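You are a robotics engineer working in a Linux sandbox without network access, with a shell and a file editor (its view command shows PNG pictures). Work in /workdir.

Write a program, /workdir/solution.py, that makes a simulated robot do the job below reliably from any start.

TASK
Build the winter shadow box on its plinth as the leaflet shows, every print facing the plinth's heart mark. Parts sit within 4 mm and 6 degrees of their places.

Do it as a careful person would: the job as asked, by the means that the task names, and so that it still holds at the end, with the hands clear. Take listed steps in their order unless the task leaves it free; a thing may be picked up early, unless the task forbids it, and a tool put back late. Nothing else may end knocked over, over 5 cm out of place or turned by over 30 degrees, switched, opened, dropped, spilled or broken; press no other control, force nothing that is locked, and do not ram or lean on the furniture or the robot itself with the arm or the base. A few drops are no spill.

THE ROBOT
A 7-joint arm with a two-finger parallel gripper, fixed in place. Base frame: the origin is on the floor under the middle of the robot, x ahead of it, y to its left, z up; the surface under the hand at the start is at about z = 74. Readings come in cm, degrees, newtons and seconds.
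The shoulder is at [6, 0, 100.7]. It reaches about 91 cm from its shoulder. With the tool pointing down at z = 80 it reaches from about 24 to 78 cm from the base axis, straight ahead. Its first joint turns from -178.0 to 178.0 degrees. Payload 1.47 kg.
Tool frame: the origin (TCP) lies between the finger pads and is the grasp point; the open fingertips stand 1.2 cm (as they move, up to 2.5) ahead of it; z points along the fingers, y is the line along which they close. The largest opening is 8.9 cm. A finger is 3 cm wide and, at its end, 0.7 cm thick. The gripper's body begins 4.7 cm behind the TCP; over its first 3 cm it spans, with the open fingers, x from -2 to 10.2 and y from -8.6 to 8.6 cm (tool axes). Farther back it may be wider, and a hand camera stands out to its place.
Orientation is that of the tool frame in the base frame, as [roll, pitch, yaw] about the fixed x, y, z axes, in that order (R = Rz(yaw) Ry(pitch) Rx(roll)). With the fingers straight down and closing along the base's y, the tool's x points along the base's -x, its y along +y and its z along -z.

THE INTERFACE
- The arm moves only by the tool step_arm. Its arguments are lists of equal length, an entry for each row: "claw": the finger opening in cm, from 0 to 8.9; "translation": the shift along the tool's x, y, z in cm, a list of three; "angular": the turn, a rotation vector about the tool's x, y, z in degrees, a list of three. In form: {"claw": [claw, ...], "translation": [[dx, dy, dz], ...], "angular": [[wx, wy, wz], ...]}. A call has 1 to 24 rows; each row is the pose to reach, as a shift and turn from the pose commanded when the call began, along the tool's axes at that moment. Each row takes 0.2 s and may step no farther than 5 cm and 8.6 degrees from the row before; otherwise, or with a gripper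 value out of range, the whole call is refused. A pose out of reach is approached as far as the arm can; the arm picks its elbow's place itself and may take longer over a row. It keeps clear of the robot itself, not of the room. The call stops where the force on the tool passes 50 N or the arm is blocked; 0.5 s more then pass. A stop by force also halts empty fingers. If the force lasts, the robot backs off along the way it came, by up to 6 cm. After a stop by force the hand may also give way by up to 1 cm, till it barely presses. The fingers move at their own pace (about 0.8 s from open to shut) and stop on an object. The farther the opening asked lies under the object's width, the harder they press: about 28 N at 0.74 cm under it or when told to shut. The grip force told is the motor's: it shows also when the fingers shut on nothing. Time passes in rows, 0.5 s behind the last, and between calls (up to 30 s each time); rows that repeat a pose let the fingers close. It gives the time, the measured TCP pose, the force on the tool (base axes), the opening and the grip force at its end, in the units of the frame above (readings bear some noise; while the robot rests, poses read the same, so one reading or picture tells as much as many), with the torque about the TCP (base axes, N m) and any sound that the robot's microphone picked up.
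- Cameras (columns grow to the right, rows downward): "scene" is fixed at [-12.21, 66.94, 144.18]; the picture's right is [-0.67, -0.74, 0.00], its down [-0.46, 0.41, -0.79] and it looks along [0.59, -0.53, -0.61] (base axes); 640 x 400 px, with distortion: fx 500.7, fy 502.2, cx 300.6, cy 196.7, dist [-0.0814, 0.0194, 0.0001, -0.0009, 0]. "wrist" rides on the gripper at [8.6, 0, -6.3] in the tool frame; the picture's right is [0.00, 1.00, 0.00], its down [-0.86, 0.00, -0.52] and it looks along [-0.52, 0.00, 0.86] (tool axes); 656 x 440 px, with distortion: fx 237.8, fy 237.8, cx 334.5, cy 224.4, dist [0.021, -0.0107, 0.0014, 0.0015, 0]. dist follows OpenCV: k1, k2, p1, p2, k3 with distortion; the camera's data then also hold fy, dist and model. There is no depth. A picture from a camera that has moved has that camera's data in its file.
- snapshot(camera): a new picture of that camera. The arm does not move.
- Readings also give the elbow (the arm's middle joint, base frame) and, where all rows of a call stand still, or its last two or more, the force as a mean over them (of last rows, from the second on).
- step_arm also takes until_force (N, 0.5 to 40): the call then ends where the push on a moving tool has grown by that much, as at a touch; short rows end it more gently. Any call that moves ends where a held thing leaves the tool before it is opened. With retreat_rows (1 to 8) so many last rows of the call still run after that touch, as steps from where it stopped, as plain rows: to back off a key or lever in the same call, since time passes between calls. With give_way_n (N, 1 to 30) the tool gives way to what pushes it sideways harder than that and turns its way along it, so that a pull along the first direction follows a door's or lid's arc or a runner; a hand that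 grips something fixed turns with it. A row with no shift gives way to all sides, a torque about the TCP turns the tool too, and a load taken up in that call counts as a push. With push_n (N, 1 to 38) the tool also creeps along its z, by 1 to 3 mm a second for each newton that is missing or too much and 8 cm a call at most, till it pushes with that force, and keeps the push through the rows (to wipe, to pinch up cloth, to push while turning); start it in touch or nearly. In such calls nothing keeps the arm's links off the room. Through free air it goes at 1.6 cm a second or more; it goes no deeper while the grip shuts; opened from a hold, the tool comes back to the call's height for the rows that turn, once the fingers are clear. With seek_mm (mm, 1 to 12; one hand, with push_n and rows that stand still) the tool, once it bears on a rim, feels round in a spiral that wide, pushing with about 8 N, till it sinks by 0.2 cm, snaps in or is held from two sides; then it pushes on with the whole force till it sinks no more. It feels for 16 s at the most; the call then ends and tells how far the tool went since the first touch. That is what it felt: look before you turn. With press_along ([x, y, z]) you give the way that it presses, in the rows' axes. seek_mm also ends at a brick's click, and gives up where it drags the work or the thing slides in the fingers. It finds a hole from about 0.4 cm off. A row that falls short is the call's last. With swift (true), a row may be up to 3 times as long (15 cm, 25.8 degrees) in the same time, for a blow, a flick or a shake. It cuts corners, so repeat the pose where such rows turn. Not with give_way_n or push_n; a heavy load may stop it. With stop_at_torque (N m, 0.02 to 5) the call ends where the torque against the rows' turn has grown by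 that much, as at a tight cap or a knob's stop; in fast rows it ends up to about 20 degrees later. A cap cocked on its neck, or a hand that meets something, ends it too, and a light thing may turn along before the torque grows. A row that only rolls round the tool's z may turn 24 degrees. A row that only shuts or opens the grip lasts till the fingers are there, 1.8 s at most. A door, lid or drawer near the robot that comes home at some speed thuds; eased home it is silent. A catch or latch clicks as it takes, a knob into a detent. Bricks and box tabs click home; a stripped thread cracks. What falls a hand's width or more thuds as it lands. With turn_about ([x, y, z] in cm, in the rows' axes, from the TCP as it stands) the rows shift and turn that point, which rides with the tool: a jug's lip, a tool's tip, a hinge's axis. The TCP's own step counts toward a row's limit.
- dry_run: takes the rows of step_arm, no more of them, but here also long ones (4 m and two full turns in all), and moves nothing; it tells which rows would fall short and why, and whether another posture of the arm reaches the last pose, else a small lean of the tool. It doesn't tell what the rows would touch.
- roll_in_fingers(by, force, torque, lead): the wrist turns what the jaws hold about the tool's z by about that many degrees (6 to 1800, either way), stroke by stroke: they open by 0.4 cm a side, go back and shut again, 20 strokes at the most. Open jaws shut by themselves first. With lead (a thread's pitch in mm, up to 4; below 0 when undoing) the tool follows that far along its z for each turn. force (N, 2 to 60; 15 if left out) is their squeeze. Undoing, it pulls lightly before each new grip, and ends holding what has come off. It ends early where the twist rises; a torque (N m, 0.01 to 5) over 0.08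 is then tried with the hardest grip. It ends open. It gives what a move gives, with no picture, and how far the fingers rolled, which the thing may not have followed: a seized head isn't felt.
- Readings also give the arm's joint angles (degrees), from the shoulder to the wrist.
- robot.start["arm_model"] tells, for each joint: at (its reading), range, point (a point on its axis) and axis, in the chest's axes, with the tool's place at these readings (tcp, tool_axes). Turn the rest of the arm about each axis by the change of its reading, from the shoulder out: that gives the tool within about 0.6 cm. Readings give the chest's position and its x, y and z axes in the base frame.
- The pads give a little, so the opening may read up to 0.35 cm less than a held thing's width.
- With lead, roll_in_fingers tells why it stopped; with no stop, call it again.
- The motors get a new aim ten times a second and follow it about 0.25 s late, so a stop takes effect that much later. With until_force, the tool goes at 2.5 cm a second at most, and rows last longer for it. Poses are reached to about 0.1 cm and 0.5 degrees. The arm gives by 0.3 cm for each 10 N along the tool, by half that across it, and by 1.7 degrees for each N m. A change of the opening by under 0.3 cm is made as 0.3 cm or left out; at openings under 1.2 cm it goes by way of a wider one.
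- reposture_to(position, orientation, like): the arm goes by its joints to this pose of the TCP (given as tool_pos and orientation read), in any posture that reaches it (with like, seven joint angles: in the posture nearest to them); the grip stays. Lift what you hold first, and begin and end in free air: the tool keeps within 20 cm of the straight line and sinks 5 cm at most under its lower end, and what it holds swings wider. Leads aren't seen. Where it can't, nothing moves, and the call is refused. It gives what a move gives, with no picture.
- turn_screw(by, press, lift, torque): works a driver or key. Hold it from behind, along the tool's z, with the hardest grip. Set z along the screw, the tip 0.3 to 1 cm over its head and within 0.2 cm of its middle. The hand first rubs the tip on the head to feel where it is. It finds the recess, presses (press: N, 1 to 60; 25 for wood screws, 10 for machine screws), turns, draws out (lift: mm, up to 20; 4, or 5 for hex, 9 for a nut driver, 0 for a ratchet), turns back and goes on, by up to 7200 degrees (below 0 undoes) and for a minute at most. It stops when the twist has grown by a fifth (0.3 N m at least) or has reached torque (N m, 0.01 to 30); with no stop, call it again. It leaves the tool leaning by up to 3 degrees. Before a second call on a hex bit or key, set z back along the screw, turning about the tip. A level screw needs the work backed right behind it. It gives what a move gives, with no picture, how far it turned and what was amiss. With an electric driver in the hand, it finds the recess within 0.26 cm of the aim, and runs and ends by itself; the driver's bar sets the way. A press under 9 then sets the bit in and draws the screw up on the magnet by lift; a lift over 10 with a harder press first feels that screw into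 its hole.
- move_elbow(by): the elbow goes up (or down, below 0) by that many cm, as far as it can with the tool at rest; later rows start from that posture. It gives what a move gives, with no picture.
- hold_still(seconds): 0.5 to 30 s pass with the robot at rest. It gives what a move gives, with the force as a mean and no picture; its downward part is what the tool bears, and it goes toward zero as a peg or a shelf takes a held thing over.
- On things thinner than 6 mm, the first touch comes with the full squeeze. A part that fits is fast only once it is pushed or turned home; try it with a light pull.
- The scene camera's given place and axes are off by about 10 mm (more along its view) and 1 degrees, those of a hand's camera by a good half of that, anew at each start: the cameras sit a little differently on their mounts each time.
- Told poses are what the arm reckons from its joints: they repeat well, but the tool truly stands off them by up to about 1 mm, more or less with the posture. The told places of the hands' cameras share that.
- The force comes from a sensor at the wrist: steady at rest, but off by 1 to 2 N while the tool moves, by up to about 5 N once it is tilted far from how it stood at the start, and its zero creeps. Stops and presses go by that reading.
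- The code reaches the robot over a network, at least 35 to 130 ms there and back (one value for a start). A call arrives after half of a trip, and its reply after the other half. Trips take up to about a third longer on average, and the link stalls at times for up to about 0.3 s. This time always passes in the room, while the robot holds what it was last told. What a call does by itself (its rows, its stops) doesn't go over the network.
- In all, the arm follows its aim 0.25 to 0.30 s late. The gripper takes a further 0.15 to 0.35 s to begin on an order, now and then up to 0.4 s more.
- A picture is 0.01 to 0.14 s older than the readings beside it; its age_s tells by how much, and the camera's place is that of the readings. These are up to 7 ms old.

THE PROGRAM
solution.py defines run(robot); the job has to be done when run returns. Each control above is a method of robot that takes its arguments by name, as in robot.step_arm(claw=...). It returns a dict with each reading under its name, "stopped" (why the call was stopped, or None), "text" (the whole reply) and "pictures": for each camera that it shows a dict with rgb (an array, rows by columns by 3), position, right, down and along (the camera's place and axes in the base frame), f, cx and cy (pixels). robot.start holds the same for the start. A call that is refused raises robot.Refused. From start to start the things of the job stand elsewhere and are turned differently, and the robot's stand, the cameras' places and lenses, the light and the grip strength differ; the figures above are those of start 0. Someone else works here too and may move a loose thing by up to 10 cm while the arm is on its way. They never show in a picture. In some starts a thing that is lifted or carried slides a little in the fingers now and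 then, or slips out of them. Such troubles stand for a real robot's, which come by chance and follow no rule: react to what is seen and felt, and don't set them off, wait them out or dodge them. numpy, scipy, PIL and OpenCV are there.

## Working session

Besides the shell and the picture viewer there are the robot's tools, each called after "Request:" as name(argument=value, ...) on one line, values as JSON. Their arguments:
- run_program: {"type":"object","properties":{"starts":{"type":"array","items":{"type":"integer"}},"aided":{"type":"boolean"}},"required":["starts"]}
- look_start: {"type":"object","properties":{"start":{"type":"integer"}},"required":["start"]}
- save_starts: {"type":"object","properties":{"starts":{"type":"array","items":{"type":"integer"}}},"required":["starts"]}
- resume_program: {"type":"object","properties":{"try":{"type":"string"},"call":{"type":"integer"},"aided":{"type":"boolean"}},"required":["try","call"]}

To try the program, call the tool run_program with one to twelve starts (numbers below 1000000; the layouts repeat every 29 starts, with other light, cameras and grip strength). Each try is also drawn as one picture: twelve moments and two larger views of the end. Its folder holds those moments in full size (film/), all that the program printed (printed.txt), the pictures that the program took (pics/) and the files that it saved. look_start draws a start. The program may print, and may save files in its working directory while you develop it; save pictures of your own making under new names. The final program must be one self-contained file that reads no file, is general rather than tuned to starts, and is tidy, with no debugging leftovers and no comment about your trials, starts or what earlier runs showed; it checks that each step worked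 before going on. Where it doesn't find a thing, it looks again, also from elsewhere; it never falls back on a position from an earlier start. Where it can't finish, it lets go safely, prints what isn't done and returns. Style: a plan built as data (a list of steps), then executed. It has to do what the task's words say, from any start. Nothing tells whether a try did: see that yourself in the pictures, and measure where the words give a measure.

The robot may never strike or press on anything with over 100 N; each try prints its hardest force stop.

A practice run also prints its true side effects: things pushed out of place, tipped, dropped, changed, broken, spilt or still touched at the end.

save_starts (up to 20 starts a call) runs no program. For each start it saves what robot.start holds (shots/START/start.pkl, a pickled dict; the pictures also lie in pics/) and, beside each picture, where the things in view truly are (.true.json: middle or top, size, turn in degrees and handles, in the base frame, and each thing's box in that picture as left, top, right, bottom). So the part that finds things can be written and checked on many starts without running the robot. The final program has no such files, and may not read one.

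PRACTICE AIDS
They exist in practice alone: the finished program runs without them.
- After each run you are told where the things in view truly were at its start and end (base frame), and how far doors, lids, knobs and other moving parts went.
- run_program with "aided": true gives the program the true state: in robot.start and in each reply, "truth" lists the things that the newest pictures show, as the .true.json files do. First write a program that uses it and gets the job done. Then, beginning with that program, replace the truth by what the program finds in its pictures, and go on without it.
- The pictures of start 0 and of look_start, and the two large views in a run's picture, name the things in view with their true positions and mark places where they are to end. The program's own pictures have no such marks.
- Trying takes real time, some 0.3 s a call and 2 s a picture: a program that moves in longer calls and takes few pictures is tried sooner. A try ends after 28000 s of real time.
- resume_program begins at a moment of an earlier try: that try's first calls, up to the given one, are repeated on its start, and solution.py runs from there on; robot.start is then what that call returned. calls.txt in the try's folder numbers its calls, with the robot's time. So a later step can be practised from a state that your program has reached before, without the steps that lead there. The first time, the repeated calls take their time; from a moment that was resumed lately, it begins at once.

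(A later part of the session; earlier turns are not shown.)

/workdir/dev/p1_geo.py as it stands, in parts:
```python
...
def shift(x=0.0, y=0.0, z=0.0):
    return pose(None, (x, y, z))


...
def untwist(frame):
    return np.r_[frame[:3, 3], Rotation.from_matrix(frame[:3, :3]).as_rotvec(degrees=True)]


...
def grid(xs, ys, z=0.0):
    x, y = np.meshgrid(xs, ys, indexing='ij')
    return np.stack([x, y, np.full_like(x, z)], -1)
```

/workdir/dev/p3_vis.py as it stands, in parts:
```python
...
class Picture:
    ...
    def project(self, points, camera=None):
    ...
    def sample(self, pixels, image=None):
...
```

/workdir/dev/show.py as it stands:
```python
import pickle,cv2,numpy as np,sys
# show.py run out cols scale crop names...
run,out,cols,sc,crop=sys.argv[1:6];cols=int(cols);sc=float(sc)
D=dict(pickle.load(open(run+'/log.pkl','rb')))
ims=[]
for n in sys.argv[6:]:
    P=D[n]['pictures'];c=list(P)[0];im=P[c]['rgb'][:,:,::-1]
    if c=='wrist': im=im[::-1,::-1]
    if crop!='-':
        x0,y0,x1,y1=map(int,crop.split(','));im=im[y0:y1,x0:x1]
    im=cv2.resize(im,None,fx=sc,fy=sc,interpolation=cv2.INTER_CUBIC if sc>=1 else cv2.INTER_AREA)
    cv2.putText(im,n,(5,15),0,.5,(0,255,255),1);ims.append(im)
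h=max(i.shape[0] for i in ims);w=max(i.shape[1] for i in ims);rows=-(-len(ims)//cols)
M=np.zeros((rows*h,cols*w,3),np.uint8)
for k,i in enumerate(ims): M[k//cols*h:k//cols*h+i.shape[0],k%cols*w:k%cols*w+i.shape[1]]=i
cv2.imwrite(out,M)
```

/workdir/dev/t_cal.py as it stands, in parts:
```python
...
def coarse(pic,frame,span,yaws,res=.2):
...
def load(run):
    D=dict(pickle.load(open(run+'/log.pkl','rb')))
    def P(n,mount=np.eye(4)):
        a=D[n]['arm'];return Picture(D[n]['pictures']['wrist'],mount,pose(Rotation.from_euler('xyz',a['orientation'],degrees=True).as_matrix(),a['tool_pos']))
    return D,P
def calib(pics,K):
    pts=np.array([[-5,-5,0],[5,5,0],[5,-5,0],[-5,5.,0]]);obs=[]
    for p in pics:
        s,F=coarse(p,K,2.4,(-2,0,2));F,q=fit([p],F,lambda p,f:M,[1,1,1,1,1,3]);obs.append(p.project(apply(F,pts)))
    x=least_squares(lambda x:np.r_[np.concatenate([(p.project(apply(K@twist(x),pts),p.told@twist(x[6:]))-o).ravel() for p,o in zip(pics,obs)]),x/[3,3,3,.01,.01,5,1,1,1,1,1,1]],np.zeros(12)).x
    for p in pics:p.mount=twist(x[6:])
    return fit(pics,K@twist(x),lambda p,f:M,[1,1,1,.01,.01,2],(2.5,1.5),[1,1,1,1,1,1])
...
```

View /workdir/start0/pics/000_scene.png

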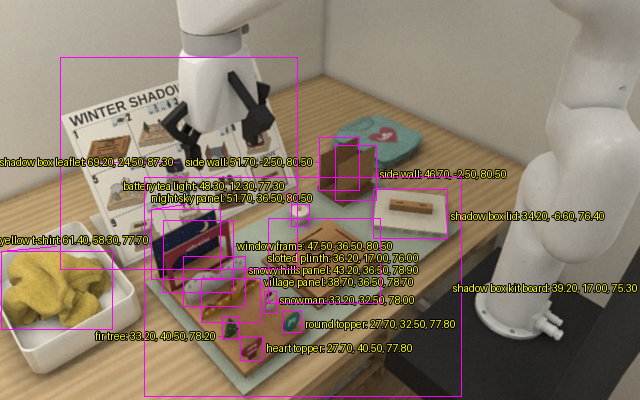

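View /workdir/start0/pics/000_wrist.png

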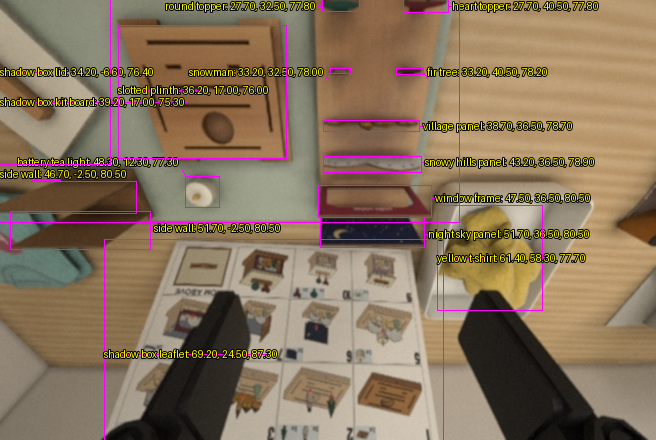

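```bash
cd /workdir; ls shots/0 shots/0/pics; python3 -c "
import json,glob
for f in glob.glob('shots/0/**/*.true.json',recursive=True)[:1]:
    d=json.load(open(f))
    for t in (d if isinstance(d,list) else d.get('things',d)): print(t)
"; cat tab.py; python3 tab.py | head -50; ls v | head -80
```

```text
shots/0:
pics
start.pkl

shots/0/pics:
000_scene.json
000_scene.png
000_scene.true.json
000_wrist.json
000_wrist.png
000_wrist.true.json
{'name': 'night sky panel', 'centre': [51.7, 36.5, 80.5], 'size': [13.0, 0.3, 10.3], 'yaw': -90.0, 'tilt': 0, 'foot_top_z': [75.3, 85.6], 'box': [320, 217, 424, 247]}
{'name': 'snowy hills panel', 'centre': [43.2, 36.5, 78.9], 'size': [12.0, 0.3, 7.1], 'yaw': -90.0, 'tilt': 0, 'foot_top_z': [75.3, 82.5], 'box': [323, 156, 421, 172]}
{'name': 'village panel', 'centre': [38.7, 36.5, 78.7], 'size': [12.0, 0.3, 6.7], 'yaw': -90.0, 'tilt': 0, 'foot_top_z': [75.3, 82.0], 'box': [323, 120, 419, 131]}
{'name': 'fir tree', 'centre': [33.2, 40.5, 78.2], 'size': [3.0, 0.3, 5.7], 'yaw': -90.0, 'tilt': 0, 'foot_top_z': [75.3, 81.0], 'box': [396, 68, 423, 74]}
{'name': 'snowman', 'centre': [33.2, 32.5, 78.0], 'size': [2.2, 0.3, 5.4], 'yaw': -90.0, 'tilt': 0, 'foot_top_z': [75.3, 80.7], 'box': [330, 68, 350, 73]}
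{'name': 'side wall', 'centre': [46.7, -2.5, 80.5], 'size': [11.5, 0.3, 10.3], 'yaw': -90.0, 'tilt': 0, 'foot_top_z': [75.3, 85.6], 'box': [-16, 181, 136, 213]}
{'name': 'side wall', 'centre': [51.7, -2.5, 80.5], 'size': [11.5, 0.3, 10.3], 'yaw': -90.0, 'tilt': 0, 'foot_top_z': [75.3, 85.6], 'box': [10, 211, 150, 249]}
{'name': 'window frame', 'centre': [47.5, 36.5, 80.5], 'size': [13.0, 0.3, 10.3], 'yaw': -90.0, 'tilt': 0, 'foot_top_z': [75.3, 85.6], 'box': [318, 185, 431, 217]}
{'name': 'heart topper', 'centre': [27.7, 40.5, 77.8], 'size': [4.0, 0.3, 4.9], 'yaw': -90.0, 'tilt': 0, 'foot_top_z': [75.3, 80.2], 'box': [403, -4, 448, 12]}
{'name': 'round topper', 'centre': [27.7, 32.5, 77.8], 'size': [3.6, 0.3, 5.0], 'yaw': -90.0, 'tilt': 0, 'foot_top_z': [75.3, 80.3], 'box': [322, -4, 359, 11]}
{'name': 'battery tea light', 'centre': [48.3, 12.3, 77.3], 'size': [3.7, 3.7, 4.5], 'yaw': 78.0, 'tilt': 0, 'foot_top_z': [75.0, 79.5], 'box': [185, 176, 219, 207]}
{'name': 'shadow box lid', 'centre': [34.2, -6.6, 76.4], 'size': [14.9, 12.6, 2.8], 'yaw': 38.0, 'tilt': 0, 'foot_top_z': [75.0, 77.8], 'box': [-16, -14, 110, 164]}
{'name': 'shadow box kit board', 'centre': [39.2, 17.0, 75.3], 'size': [56.0, 30.0, 2.7], 'yaw': -90.0, 'tilt': 0, 'foot_top_z': [74.0, 76.6], 'box': [-17, -18, 459, 222]}
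{'name': 'slotted plinth', 'centre': [36.2, 17.0, 76.0], 'size': [16.0, 14.0, 2.0], 'yaw': -90.0, 'tilt': 0, 'foot_top_z': [75.0, 77.0], 'box': [118, 25, 286, 158]}
{'name': 'shadow box leaflet', 'centre': [69.2, 24.5, 87.3], 'size': [42.0, 19.3, 26.5], 'yaw': -93.0, 'tilt': 0, 'foot_top_z': [74.0, 100.5], 'box': [104, 239, 443, 469]}
{'name': 'yellow t-shirt', 'centre': [61.4, 58.3, 77.7], 'corners': [[51.6, 58.0, 74.8], [64.0, 49.0, 74.7], [68.8, 61.0, 81.0], [62.6, 67.1, 75.4]], 'top_z': 84.4, 'own_corners': [[62.8, 53.4, 74.5], [56.8, 55.2, 74.6], [52.7, 58.1, 74.5], [62.7, 61.8, 74.6]], 'lies_open': 0.18, 'neck': [56.8, 56.5, 79.1], 'box': [437, 205, 542, 310]}
import pickle,json,numpy as np
np.set_printoptions(precision=2,suppress=True,linewidth=200)
for s in range(40):
    st=pickle.load(open(f'shots/{s}/start.pkl','rb'))
    T={}
    for c in('scene','wrist'):
        for t in json.load(open(f'shots/{s}/pics/000_{c}.true.json'))['things']:
            T.setdefault(t['name'],[])
            if t['centre'] not in [x['centre'] for x in T[t['name']]]: T[t['name']].append(t)
    w=st['pictures']['wrist']
    print(s,'tool',st['tool_pos'],st['orientation'],'cam',np.array(w['position'])-st['tool_pos'],w['along'],w['f'],w['rgb'].shape,'chest',st['chest position'], st['gripper_width'])
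    for n in ['shadow box kit board','slotted plinth','battery tea light','shadow box lid','shadow box leaflet','fir tree']:
        print('    ',n,[(t['centre'],t['yaw'],t['size']) for t in T.get(n,[])])
0 tool [42.38, 32.54, 104.39] [180.0, 0.0, 180.0] cam [-8.65  0.01  6.31] [ 0.52 -0.   -0.86] 237.8 (440, 656, 3) chest [0.01, -0.02, 100.7] 8.88
     shadow box kit board [([39.2, 17.0, 75.3], -90.0, [56.0, 30.0, 2.7])]
     slotted plinth [([36.2, 17.0, 76.0], -90.0, [16.0, 14.0, 2.0])]
     battery tea light [([48.3, 12.3, 77.3], 78.0, [3.7, 3.7, 4.5])]
     shadow box lid [([34.2, -6.6, 76.4], 38.0, [14.9, 12.6, 2.8])]
     shadow box leaflet [([69.2, 24.5, 87.3], -93.0, [42.0, 19.3, 26.5])]
     fir tree [([33.2, 40.5, 78.2], -90.0, [3.0, 0.3, 5.7])]
1 tool [31.77, 39.21, 102.55] [180.0, 0.0, -180.0] cam [-8.61 -0.04  6.26] [ 0.52 -0.   -0.86] 237.8 (440, 656, 3) chest [0.01, -0.0, 100.72] 8.88
     shadow box kit board [([39.2, 27.0, 75.3], -90.0, [56.0, 30.0, 2.7])]
     slotted plinth [([36.2, 27.0, 76.0], -90.0, [16.0, 14.0, 2.0])]
     battery tea light [([46.6, 24.3, 77.3], 171.0, [3.7, 3.7, 4.5])]
     shadow box lid [([33.2, 7.5, 76.4], -90.0, [14.9, 12.6, 2.8])]
     shadow box leaflet [([69.4, 28.4, 87.3], -85.0, [42.0, 19.3, 26.5])]
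     fir tree [([33.2, 50.5, 78.2], -90.0, [3.0, 0.3, 5.7])]
2 tool [47.82, 5.89, 105.2] [-179.9, 0.0, -179.9] cam [-8.58  0.    6.26] [ 0.52 -0.   -0.86] 237.8 (440, 656, 3) chest [-0.0, -0.01, 100.7] 8.89
     shadow box kit board [([44.2, 12.0, 75.3], -90.0, [56.0, 30.0, 2.7])]
     slotted plinth [([41.2, 12.0, 76.0], -90.0, [16.0, 14.0, 2.0])]
     battery tea light [([57.2, 11.1, 77.3], 126.0, [3.7, 3.7, 4.5])]
     shadow box lid [([40.0, -7.4, 76.4], 30.0, [14.9, 12.6, 2.8])]
     shadow box leaflet [([75.9, 9.4, 87.3], -96.0, [42.0, 19.3, 26.5])]
     fir tree [([38.2, 35.5, 78.2], -90.0, [3.0, 0.3, 5.7])]
3 tool [12.34, 51.13, 108.93] [180.0, 0.0, -180.0] cam [-8.6  -0.02  6.28] [ 0.52  0.   -0.86] 237.8 (440, 656, 3) chest [-0.01, -0.01, 100.7] 8.9
     shadow box kit board []
     slotted plinth []
     battery tea light [([51.1, 20.2, 77.3], 60.0, [3.7, 3.7, 4.5])]
     shadow box lid [([35.6, 0.8, 76.4], -56.0, [14.9, 12.6, 2.8])]
     shadow box leaflet []
     fir tree [([33.2, 45.5, 78.2], -90.0, [3.0, 0.3, 5.7])]
4 tool [37.25, 14.29, 109.65] [-180.0, -0.1, -180.0] cam [-8.63  0.01  6.28] [ 0.52  0.   -0.86] 237.8 (440, 656, 3) chest [-0.01, 0.01, 100.71] 8.9
     shadow box kit board [([39.2, 22.0, 75.3], -90.0, [56.0, 30.0, 2.7])]
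     slotted plinth [([36.2, 22.0, 76.0], -90.0, [16.0, 14.0, 2.0])]
     battery tea light [([47.8, 15.4, 77.3], 175.0, [3.7, 3.7, 4.5])]
     shadow box lid [([34.4, -2.4, 76.4], 34.0, [14.9, 12.6, 2.8])]
     shadow box leaflet [([73.0, 16.4, 87.3], -90.0, [42.0, 19.3, 26.5])]
     fir tree [([33.2, 45.5, 78.2], -90.0, [3.0, 0.3, 5.7])]
5 tool [28.93, 32.89, 100.28] [-180.0, 0.0, -179.9] cam [-8.62 -0.02  6.25] [ 0.52  0.   -0.86] 237.8 (440, 656, 3) chest [0.0, 0.0, 100.69] 8.87
     shadow box kit board [([39.2, 22.0, 75.3], -90.0, [56.0, 30.0, 2.7])]
     slotted plinth [([36.2, 22.0, 76.0], -90.0, [16.0, 14.0, 2.0])]
     battery tea light [([22.7, 21.7, 76.8], 130.0, [3.7, 3.7, 4.5])]
     shadow box lid [([36.5, 2.5, 76.4], 168.0, [14.9, 12.6, 2.8])]
     shadow box leaflet []
     fir tree [([33.2, 45.5, 78.2], -90.0, [3.0, 0.3, 5.7])]
6 tool [46.05, -4.88, 106.19] [-180.0, 0.0, -179.9] cam [-8.62  0.01  6.26] [ 0.52  0.   -0.86] 237.8 (440, 656, 3) chest [0.01, -0.01, 100.7] 8.89
     shadow box kit board []
     slotted plinth [([46.2, 27.0, 76.0], -90.0, [16.0, 14.0, 2.0])]
     battery tea light [([57.8, 22.4, 77.3], -146.0, [3.7, 3.7, 4.5])]
     shadow box lid [([40.9, -0.6, 76.2], -166.0, [14.9, 12.6, 2.8])]
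     shadow box leaflet []
     fir tree [([43.2, 50.5, 78.2], -90.0, [3.0, 0.3, 5.7])]
7 tool [44.69, -12.02, 104.91] [180.0, 0.0, -179.9] cam [-8.61 -0.03  6.28] [ 0.52  0.   -0.86] 237.8 (440, 656, 3) chest [0.0, 0.01, 100.7] 8.88
a.png
b.png
he1.pkl
l0.png
l1.png
l2.pngTraceback (most recent call last):
  File "/workdir/tab.py", line 13, in <module>
    print('    ',n,[(t['centre'],t['yaw'],t['size']) for t in T.get(n,[])])
    ~~~~~^^^^^^^^^^^^^^^^^^^^^^^^^^^^^^^^^^^^^^^^^^^^^^^^^^^^^^^^^^^^^^^^^^
BrokenPipeError: [Errno 32] Broken pipe
```

```bash
cd /workdir; cat runs/009_start0/printed.txt | tail -40; ls runs/009_start0 runs/008_start1; python3 -c "
import pickle
for r in ['003_start4','004_start4','005_start1','006_start1','007_start1','008_start1','008_start6','008_start26']:
    try: print(r,[n for n,_ in pickle.load(open('runs/'+r+'/log.pkl','rb'))])
    except Exception as e: print(r,e)
"
```

```text
runs/008_start1:
calls.txt
film
film.png
log.pkl
pics
printed.txt
solution.py

runs/009_start0:
calls.txt
film
film.png
out.txt
pics
printed.txt
solution.py
003_start4 [Errno 2] No such file or directory: 'runs/003_start4/log.pkl'
004_start4 ['leaf', 'leaf0_15', 'leaf0_5', 'leaf0_-5', 'leaf0_-15', 'leaf1_-15', 'leaf1_-5', 'leaf1_5', 'leaf1_15', 'leaf2_15', 'leaf2_5', 'leaf2_-5', 'leaf2_-15', 'x']
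005_start1 ['top', 'p0', 'p1', 'p2', 'p3', 'p4', 'p5', 'p6', 'p7', 'p8', 'p9', 'p10', 'p11', 'p12', 'p13', 'p14', 'p15', 'lid0', 'lid1', 'wall0', 'wall1', 'tl', 'r0', 'r1', 'r2', 'r3', 'r4', 'r5', 'r6', 'r7', 'r8']
006_start1 ['top', 'p0', 'p1', 'p2', 'r0', 'r1', 'r2', 'r3', 'r4', 'r5', 'r6', 'r7', 'p3', 'p4', 'p5', 'p6', 'p7', 'p8', 'r8', 'r9', 'wall2', 'lid2', 'p9', 'p10', 'p11', 'p12', 'p13', 'lid0', 'lid1', 'wall0', 'wall1', 'tl', 'g8.9', 's8.9', 'g4', 's4', 'g2', 's2', 'g1.2', 's1.2', 'g0', 's0']
007_start1 ['tree_pre', 'tree_grip', 'tree_lift', 'tree_s', 'tree_w', 'tree_hover', 'tree_in', 'tree_done', 'village_pre', 'village_grip', 'village_lift', 'village_s', 'village_w', 'village_hover', 'village_in', 'village_done', 'sky_pre', 'sky_grip', 'sky_lift', 'sky_s', 'sky_w', 'sky_hover', 'sky_in', 'sky_done', 'frame_pre', 'frame_grip', 'frame_lift', 'frame_s', 'frame_w', 'frame_hover', 'frame_in', 'frame_done', 'lid_grip', 'lid_s', 'lid_w']
008_start1 ['top', 'pa-30', 'pa-90', 'pa-150', 'pa-210', 'pa-270', 'pb-270', 'pb-210', 'pb-150', 'pb-90', 'pb-30', 'pc0', 'pc1', 'pc2', 'pc3', 'pc4', 'pd0', 'pd1', 'g15', 'g0']
008_start6 ['top', 'pa-30', 'pa-90', 'pa-150', 'pa-210', 'pa-270', 'pb-270', 'pb-210', 'pb-150', 'pb-90', 'pb-30', 'pc0', 'pc1', 'pc2', 'pc3', 'pc4', 'pd0', 'pd1', 'g15', 'g0']
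008_start26 ['top', 'pa-30', 'pa-90', 'pa-150', 'pa-210', 'pa-270', 'pb-270', 'pb-210', 'pb-150', 'pb-90', 'pb-30', 'pc0', 'pc1', 'pc2', 'pc3', 'pc4', 'pd0', 'pd1', 'g15', 'g0']
```

```bash
cd /workdir; python3 dev/show.py runs/006_start1 v/a.png 3 0.9 - top lid2 lid0 wall0 tl r2; python3 dev/show.py runs/007_start1 v/b.png 3 0.9 - village_pre village_grip village_w village_hover sky_hover frame_hover; python3 - <<'E'
import pickle,json,numpy as np
for s in range(29):
    T={}
    for s2 in (s,s+29):
      if s2>39: continue
      for c in('scene','wrist'):
        for t in json.load(open(f'shots/{s2}/pics/000_{c}.true.json'))['things']: T.setdefault(t['name'],t)
    g=lambda n:T.get(n)
    P=np.array(g('slotted plinth')['centre']) if g('slotted plinth') else np.array(g('fir tree')['centre'])-[-3,23.5,2.2]
    f=lambda n:(np.round(np.array(g(n)['centre'])-[*P[:2],0],1).tolist(),g(n)['yaw'],g(n)['tilt']) if g(n) else None
    print(s,P[:2],'tl',f('battery tea light'),'lid',f('shadow box lid'),'leaf',f('shadow box leaflet'))
E
```

```text
0 [36.2 17. ] tl ([12.1, -4.7, 77.3], 78.0, 0) lid ([-2.0, -23.6, 76.4], 38.0, 0) leaf ([33.0, 7.5, 87.3], -93.0, 0)
1 [36.2 27. ] tl ([10.4, -2.7, 77.3], 171.0, 0) lid ([-3.0, -19.5, 76.4], -90.0, 0) leaf ([33.2, 1.4, 87.3], -85.0, 0)
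2 [41.2 12. ] tl ([16.0, -0.9, 77.3], 126.0, 0) lid ([-1.2, -19.4, 76.4], 30.0, 0) leaf ([34.7, -2.6, 87.3], -96.0, 0)
3 [36.2 22. ] tl ([14.9, -1.8, 77.3], 60.0, 0) lid ([-0.6, -21.2, 76.4], -56.0, 0) leaf ([29.8, 1.0, 87.3], -91.0, 0)
4 [36.2 22. ] tl ([11.6, -6.6, 77.3], 175.0, 0) lid ([-1.8, -24.4, 76.4], 34.0, 0) leaf ([36.8, -5.6, 87.3], -90.0, 0)
5 [36.2 22. ] tl ([-13.5, -0.3, 76.8], 130.0, 28) lid ([0.3, -19.5, 76.4], 168.0, 0) leaf None
6 [46.2 27. ] tl ([11.6, -4.6, 77.3], -146.0, 0) lid ([-5.3, -27.6, 76.2], -166.0, 5) leaf None
7 [46.2 17. ] tl ([16.7, 6.6, 77.3], -35.0, 0) lid ([1.4, -18.9, 76.4], -102.0, 0) leaf None
8 [46.2 27. ] tl ([17.0, -2.9, 77.3], 178.0, 0) lid ([-4.1, -23.0, 76.4], 93.0, 0) leaf None
9 [46.2 27. ] tl ([13.1, -5.3, 77.3], -106.0, 0) lid ([-7.9, -25.4, 76.2], 5.0, 5) leaf ([33.0, -4.0, 87.3], -95.0, 0)
10 [41.2 12. ] tl ([17.0, -9.2, 77.3], -173.0, 0) lid ([-4.7, -21.0, 76.4], -61.0, 0) leaf ([31.5, 2.4, 87.3], -93.0, 0)
11 [46.2 32. ] tl ([15.9, 3.0, 77.3], 45.0, 0) lid ([-4.8, -25.2, 76.4], -84.0, 0) leaf None
12 [41.2 17. ] tl ([16.8, 1.9, 77.3], 137.0, 0) lid ([-5.3, -27.6, 76.4], -109.0, 0) leaf None
13 [36.2 32. ] tl ([11.9, 2.4, 77.3], 139.0, 0) lid ([-5.3, -22.7, 76.4], -135.0, 0) leaf None
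14 [46.2 17. ] tl ([-11.1, 9.1, 77.3], -162.0, 0) lid ([-4.7, -26.3, 76.4], -140.0, 6) leaf None
15 [36.2 22. ] tl ([22.5, -6.7, 75.8], 90.0, 90) lid ([-6.5, -17.8, 76.4], -162.0, 0) leaf None
16 [36.2 22. ] tl ([-11.8, 0.4, 77.3], 60.0, 0) lid ([-6.0, -23.8, 76.4], 77.0, 0) leaf ([32.8, -0.6, 87.3], -93.0, 0)
17 [36.2 27. ] tl ([11.9, -9.4, 77.3], 157.0, 0) lid ([-6.8, -21.6, 76.4], 170.0, 0) leaf ([33.0, -3.1, 87.3], -91.0, 0)
18 [36.2 22. ] tl ([22.8, 0.7, 75.8], -90.0, 90) lid ([-7.3, -19.1, 76.4], -66.0, 0) leaf None
19 [36.2 22. ] tl ([13.9, 4.6, 77.3], 66.0, 0) lid ([-7.3, -18.8, 76.4], 12.0, 0) leaf None
20 [41.2 27. ] tl ([19.5, -9.8, 76.8], -53.0, 27) lid ([-3.0, -19.5, 76.4], -90.0, 0) leaf ([34.3, 2.3, 87.3], -93.0, 0)
21 [46.2 22. ] tl ([-11.3, -6.9, 77.3], -75.0, 0) lid ([-5.6, -26.6, 76.4], 106.0, 0) leaf None
22 [36.2 17. ] tl ([3.9, -24.2, 77.3], 64.0, 0) lid ([-8.5, -21.9, 76.3], 99.0, 6) leaf None
23 [36.2 17. ] tl ([-9.0, -11.4, 77.3], 92.0, 0) lid ([-6.9, -25.0, 76.4], -103.0, 6) leaf None
24 [36.2 17. ] tl ([-11.0, 0.6, 77.3], 156.0, 0) lid ([-4.4, -24.3, 76.4], -40.0, 0) leaf None
25 [46.2 27. ] tl ([13.2, 8.3, 77.3], 52.0, 0) lid ([-7.4, -19.5, 76.4], 18.0, 0) leaf None
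26 [51.2 22. ] tl ([12.1, 9.1, 77.3], 41.0, 0) lid ([-8.8, -20.7, 76.4], 95.0, 0) leaf None
27 [36.2 32. ] tl ([11.8, -2.5, 77.3], -4.0, 0) lid ([-1.3, -17.3, 76.4], -9.0, 0) leaf None
28 [41.2 22. ] tl ([13.2, 7.0, 77.3], -78.0, 0) lid ([-7.5, -26.9, 76.2], -63.0, 5) leaf None
```

View /workdir/v/a.png

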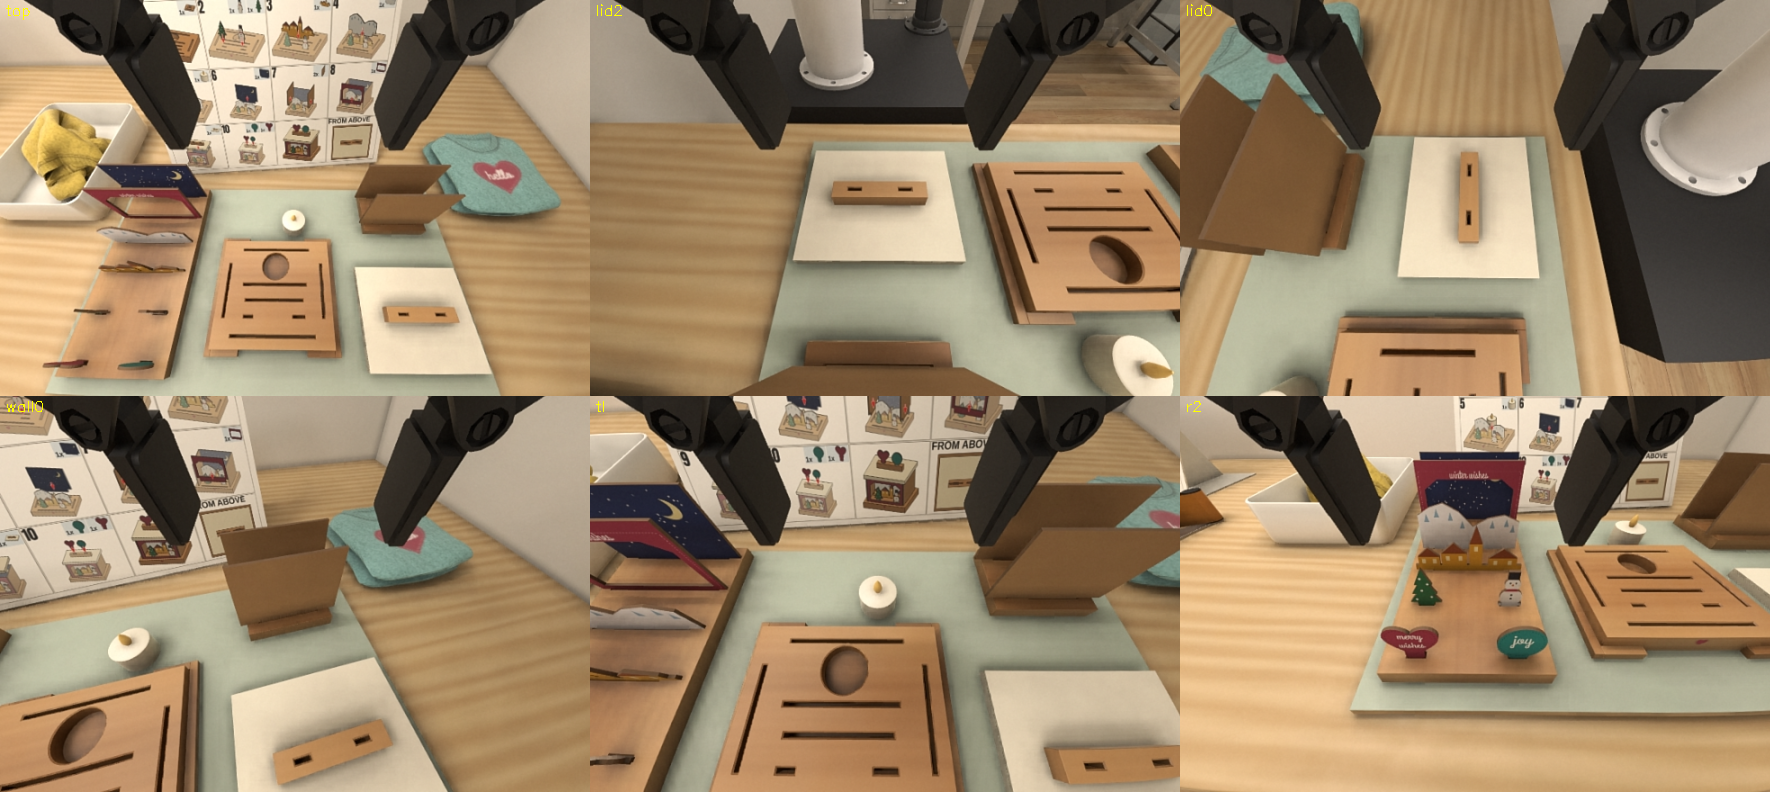

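View /workdir/v/b.png

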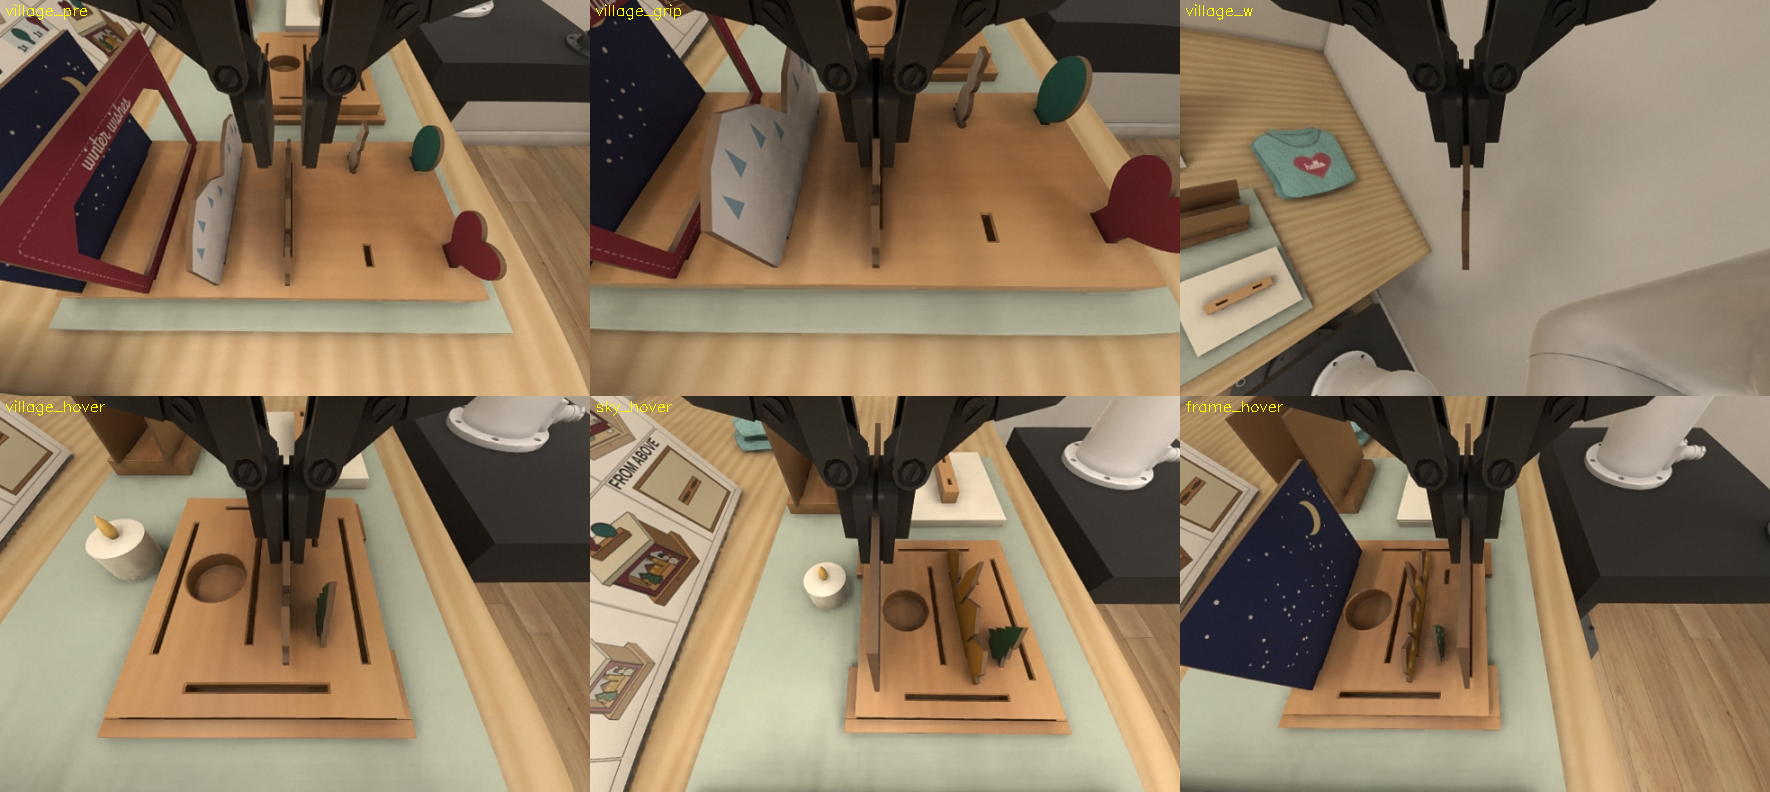

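```bash
cd /workdir; cat > dev/t_lid.py <<'E'
import sys;sys.argv=sys.argv[:1]
exec(open('dev/t_cal.py').read())
D,P=load('runs/006_start1')
s,K=coarse(P('top'),shift(42,20,77),35,range(0,360,4))
pics=[P(n) for n in D if n[0]=='p']
K,q=calib(pics,K);mount=pics[0].mount;print(untwist(K),q,untwist(mount))
pickle.dump((K,mount),open('v/k6.pkl','wb'))
out=[]
for z in (77.8,76.3):
  row=[]
  for n in ('lid0','lid1','lid2','top'):
    p=P(n,mount);g=grid(33.2+np.arange(8,-8,-.04),7.5+np.arange(9,-9,-.04),z)
    im=p.sample(p.project(g)).clip(0,255).astype(np.uint8)[:,:,::-1].copy()
    for k in range(0,450,25): cv2.line(im,(k,0),(k,6),(255,0,0));cv2.line(im,(0,k),(6,k),(255,0,0))
    row.append(im)
  out.append(np.hstack(row))
cv2.imwrite('v/a.png',np.vstack(out))
E
python3 dev/t_lid.py
```

```text
[36.128 27.025 77.011  0.002  0.001  0.264] 0.9987893462469734 [-0.202  0.31   0.323 -0.257  0.619 -0.517]
```

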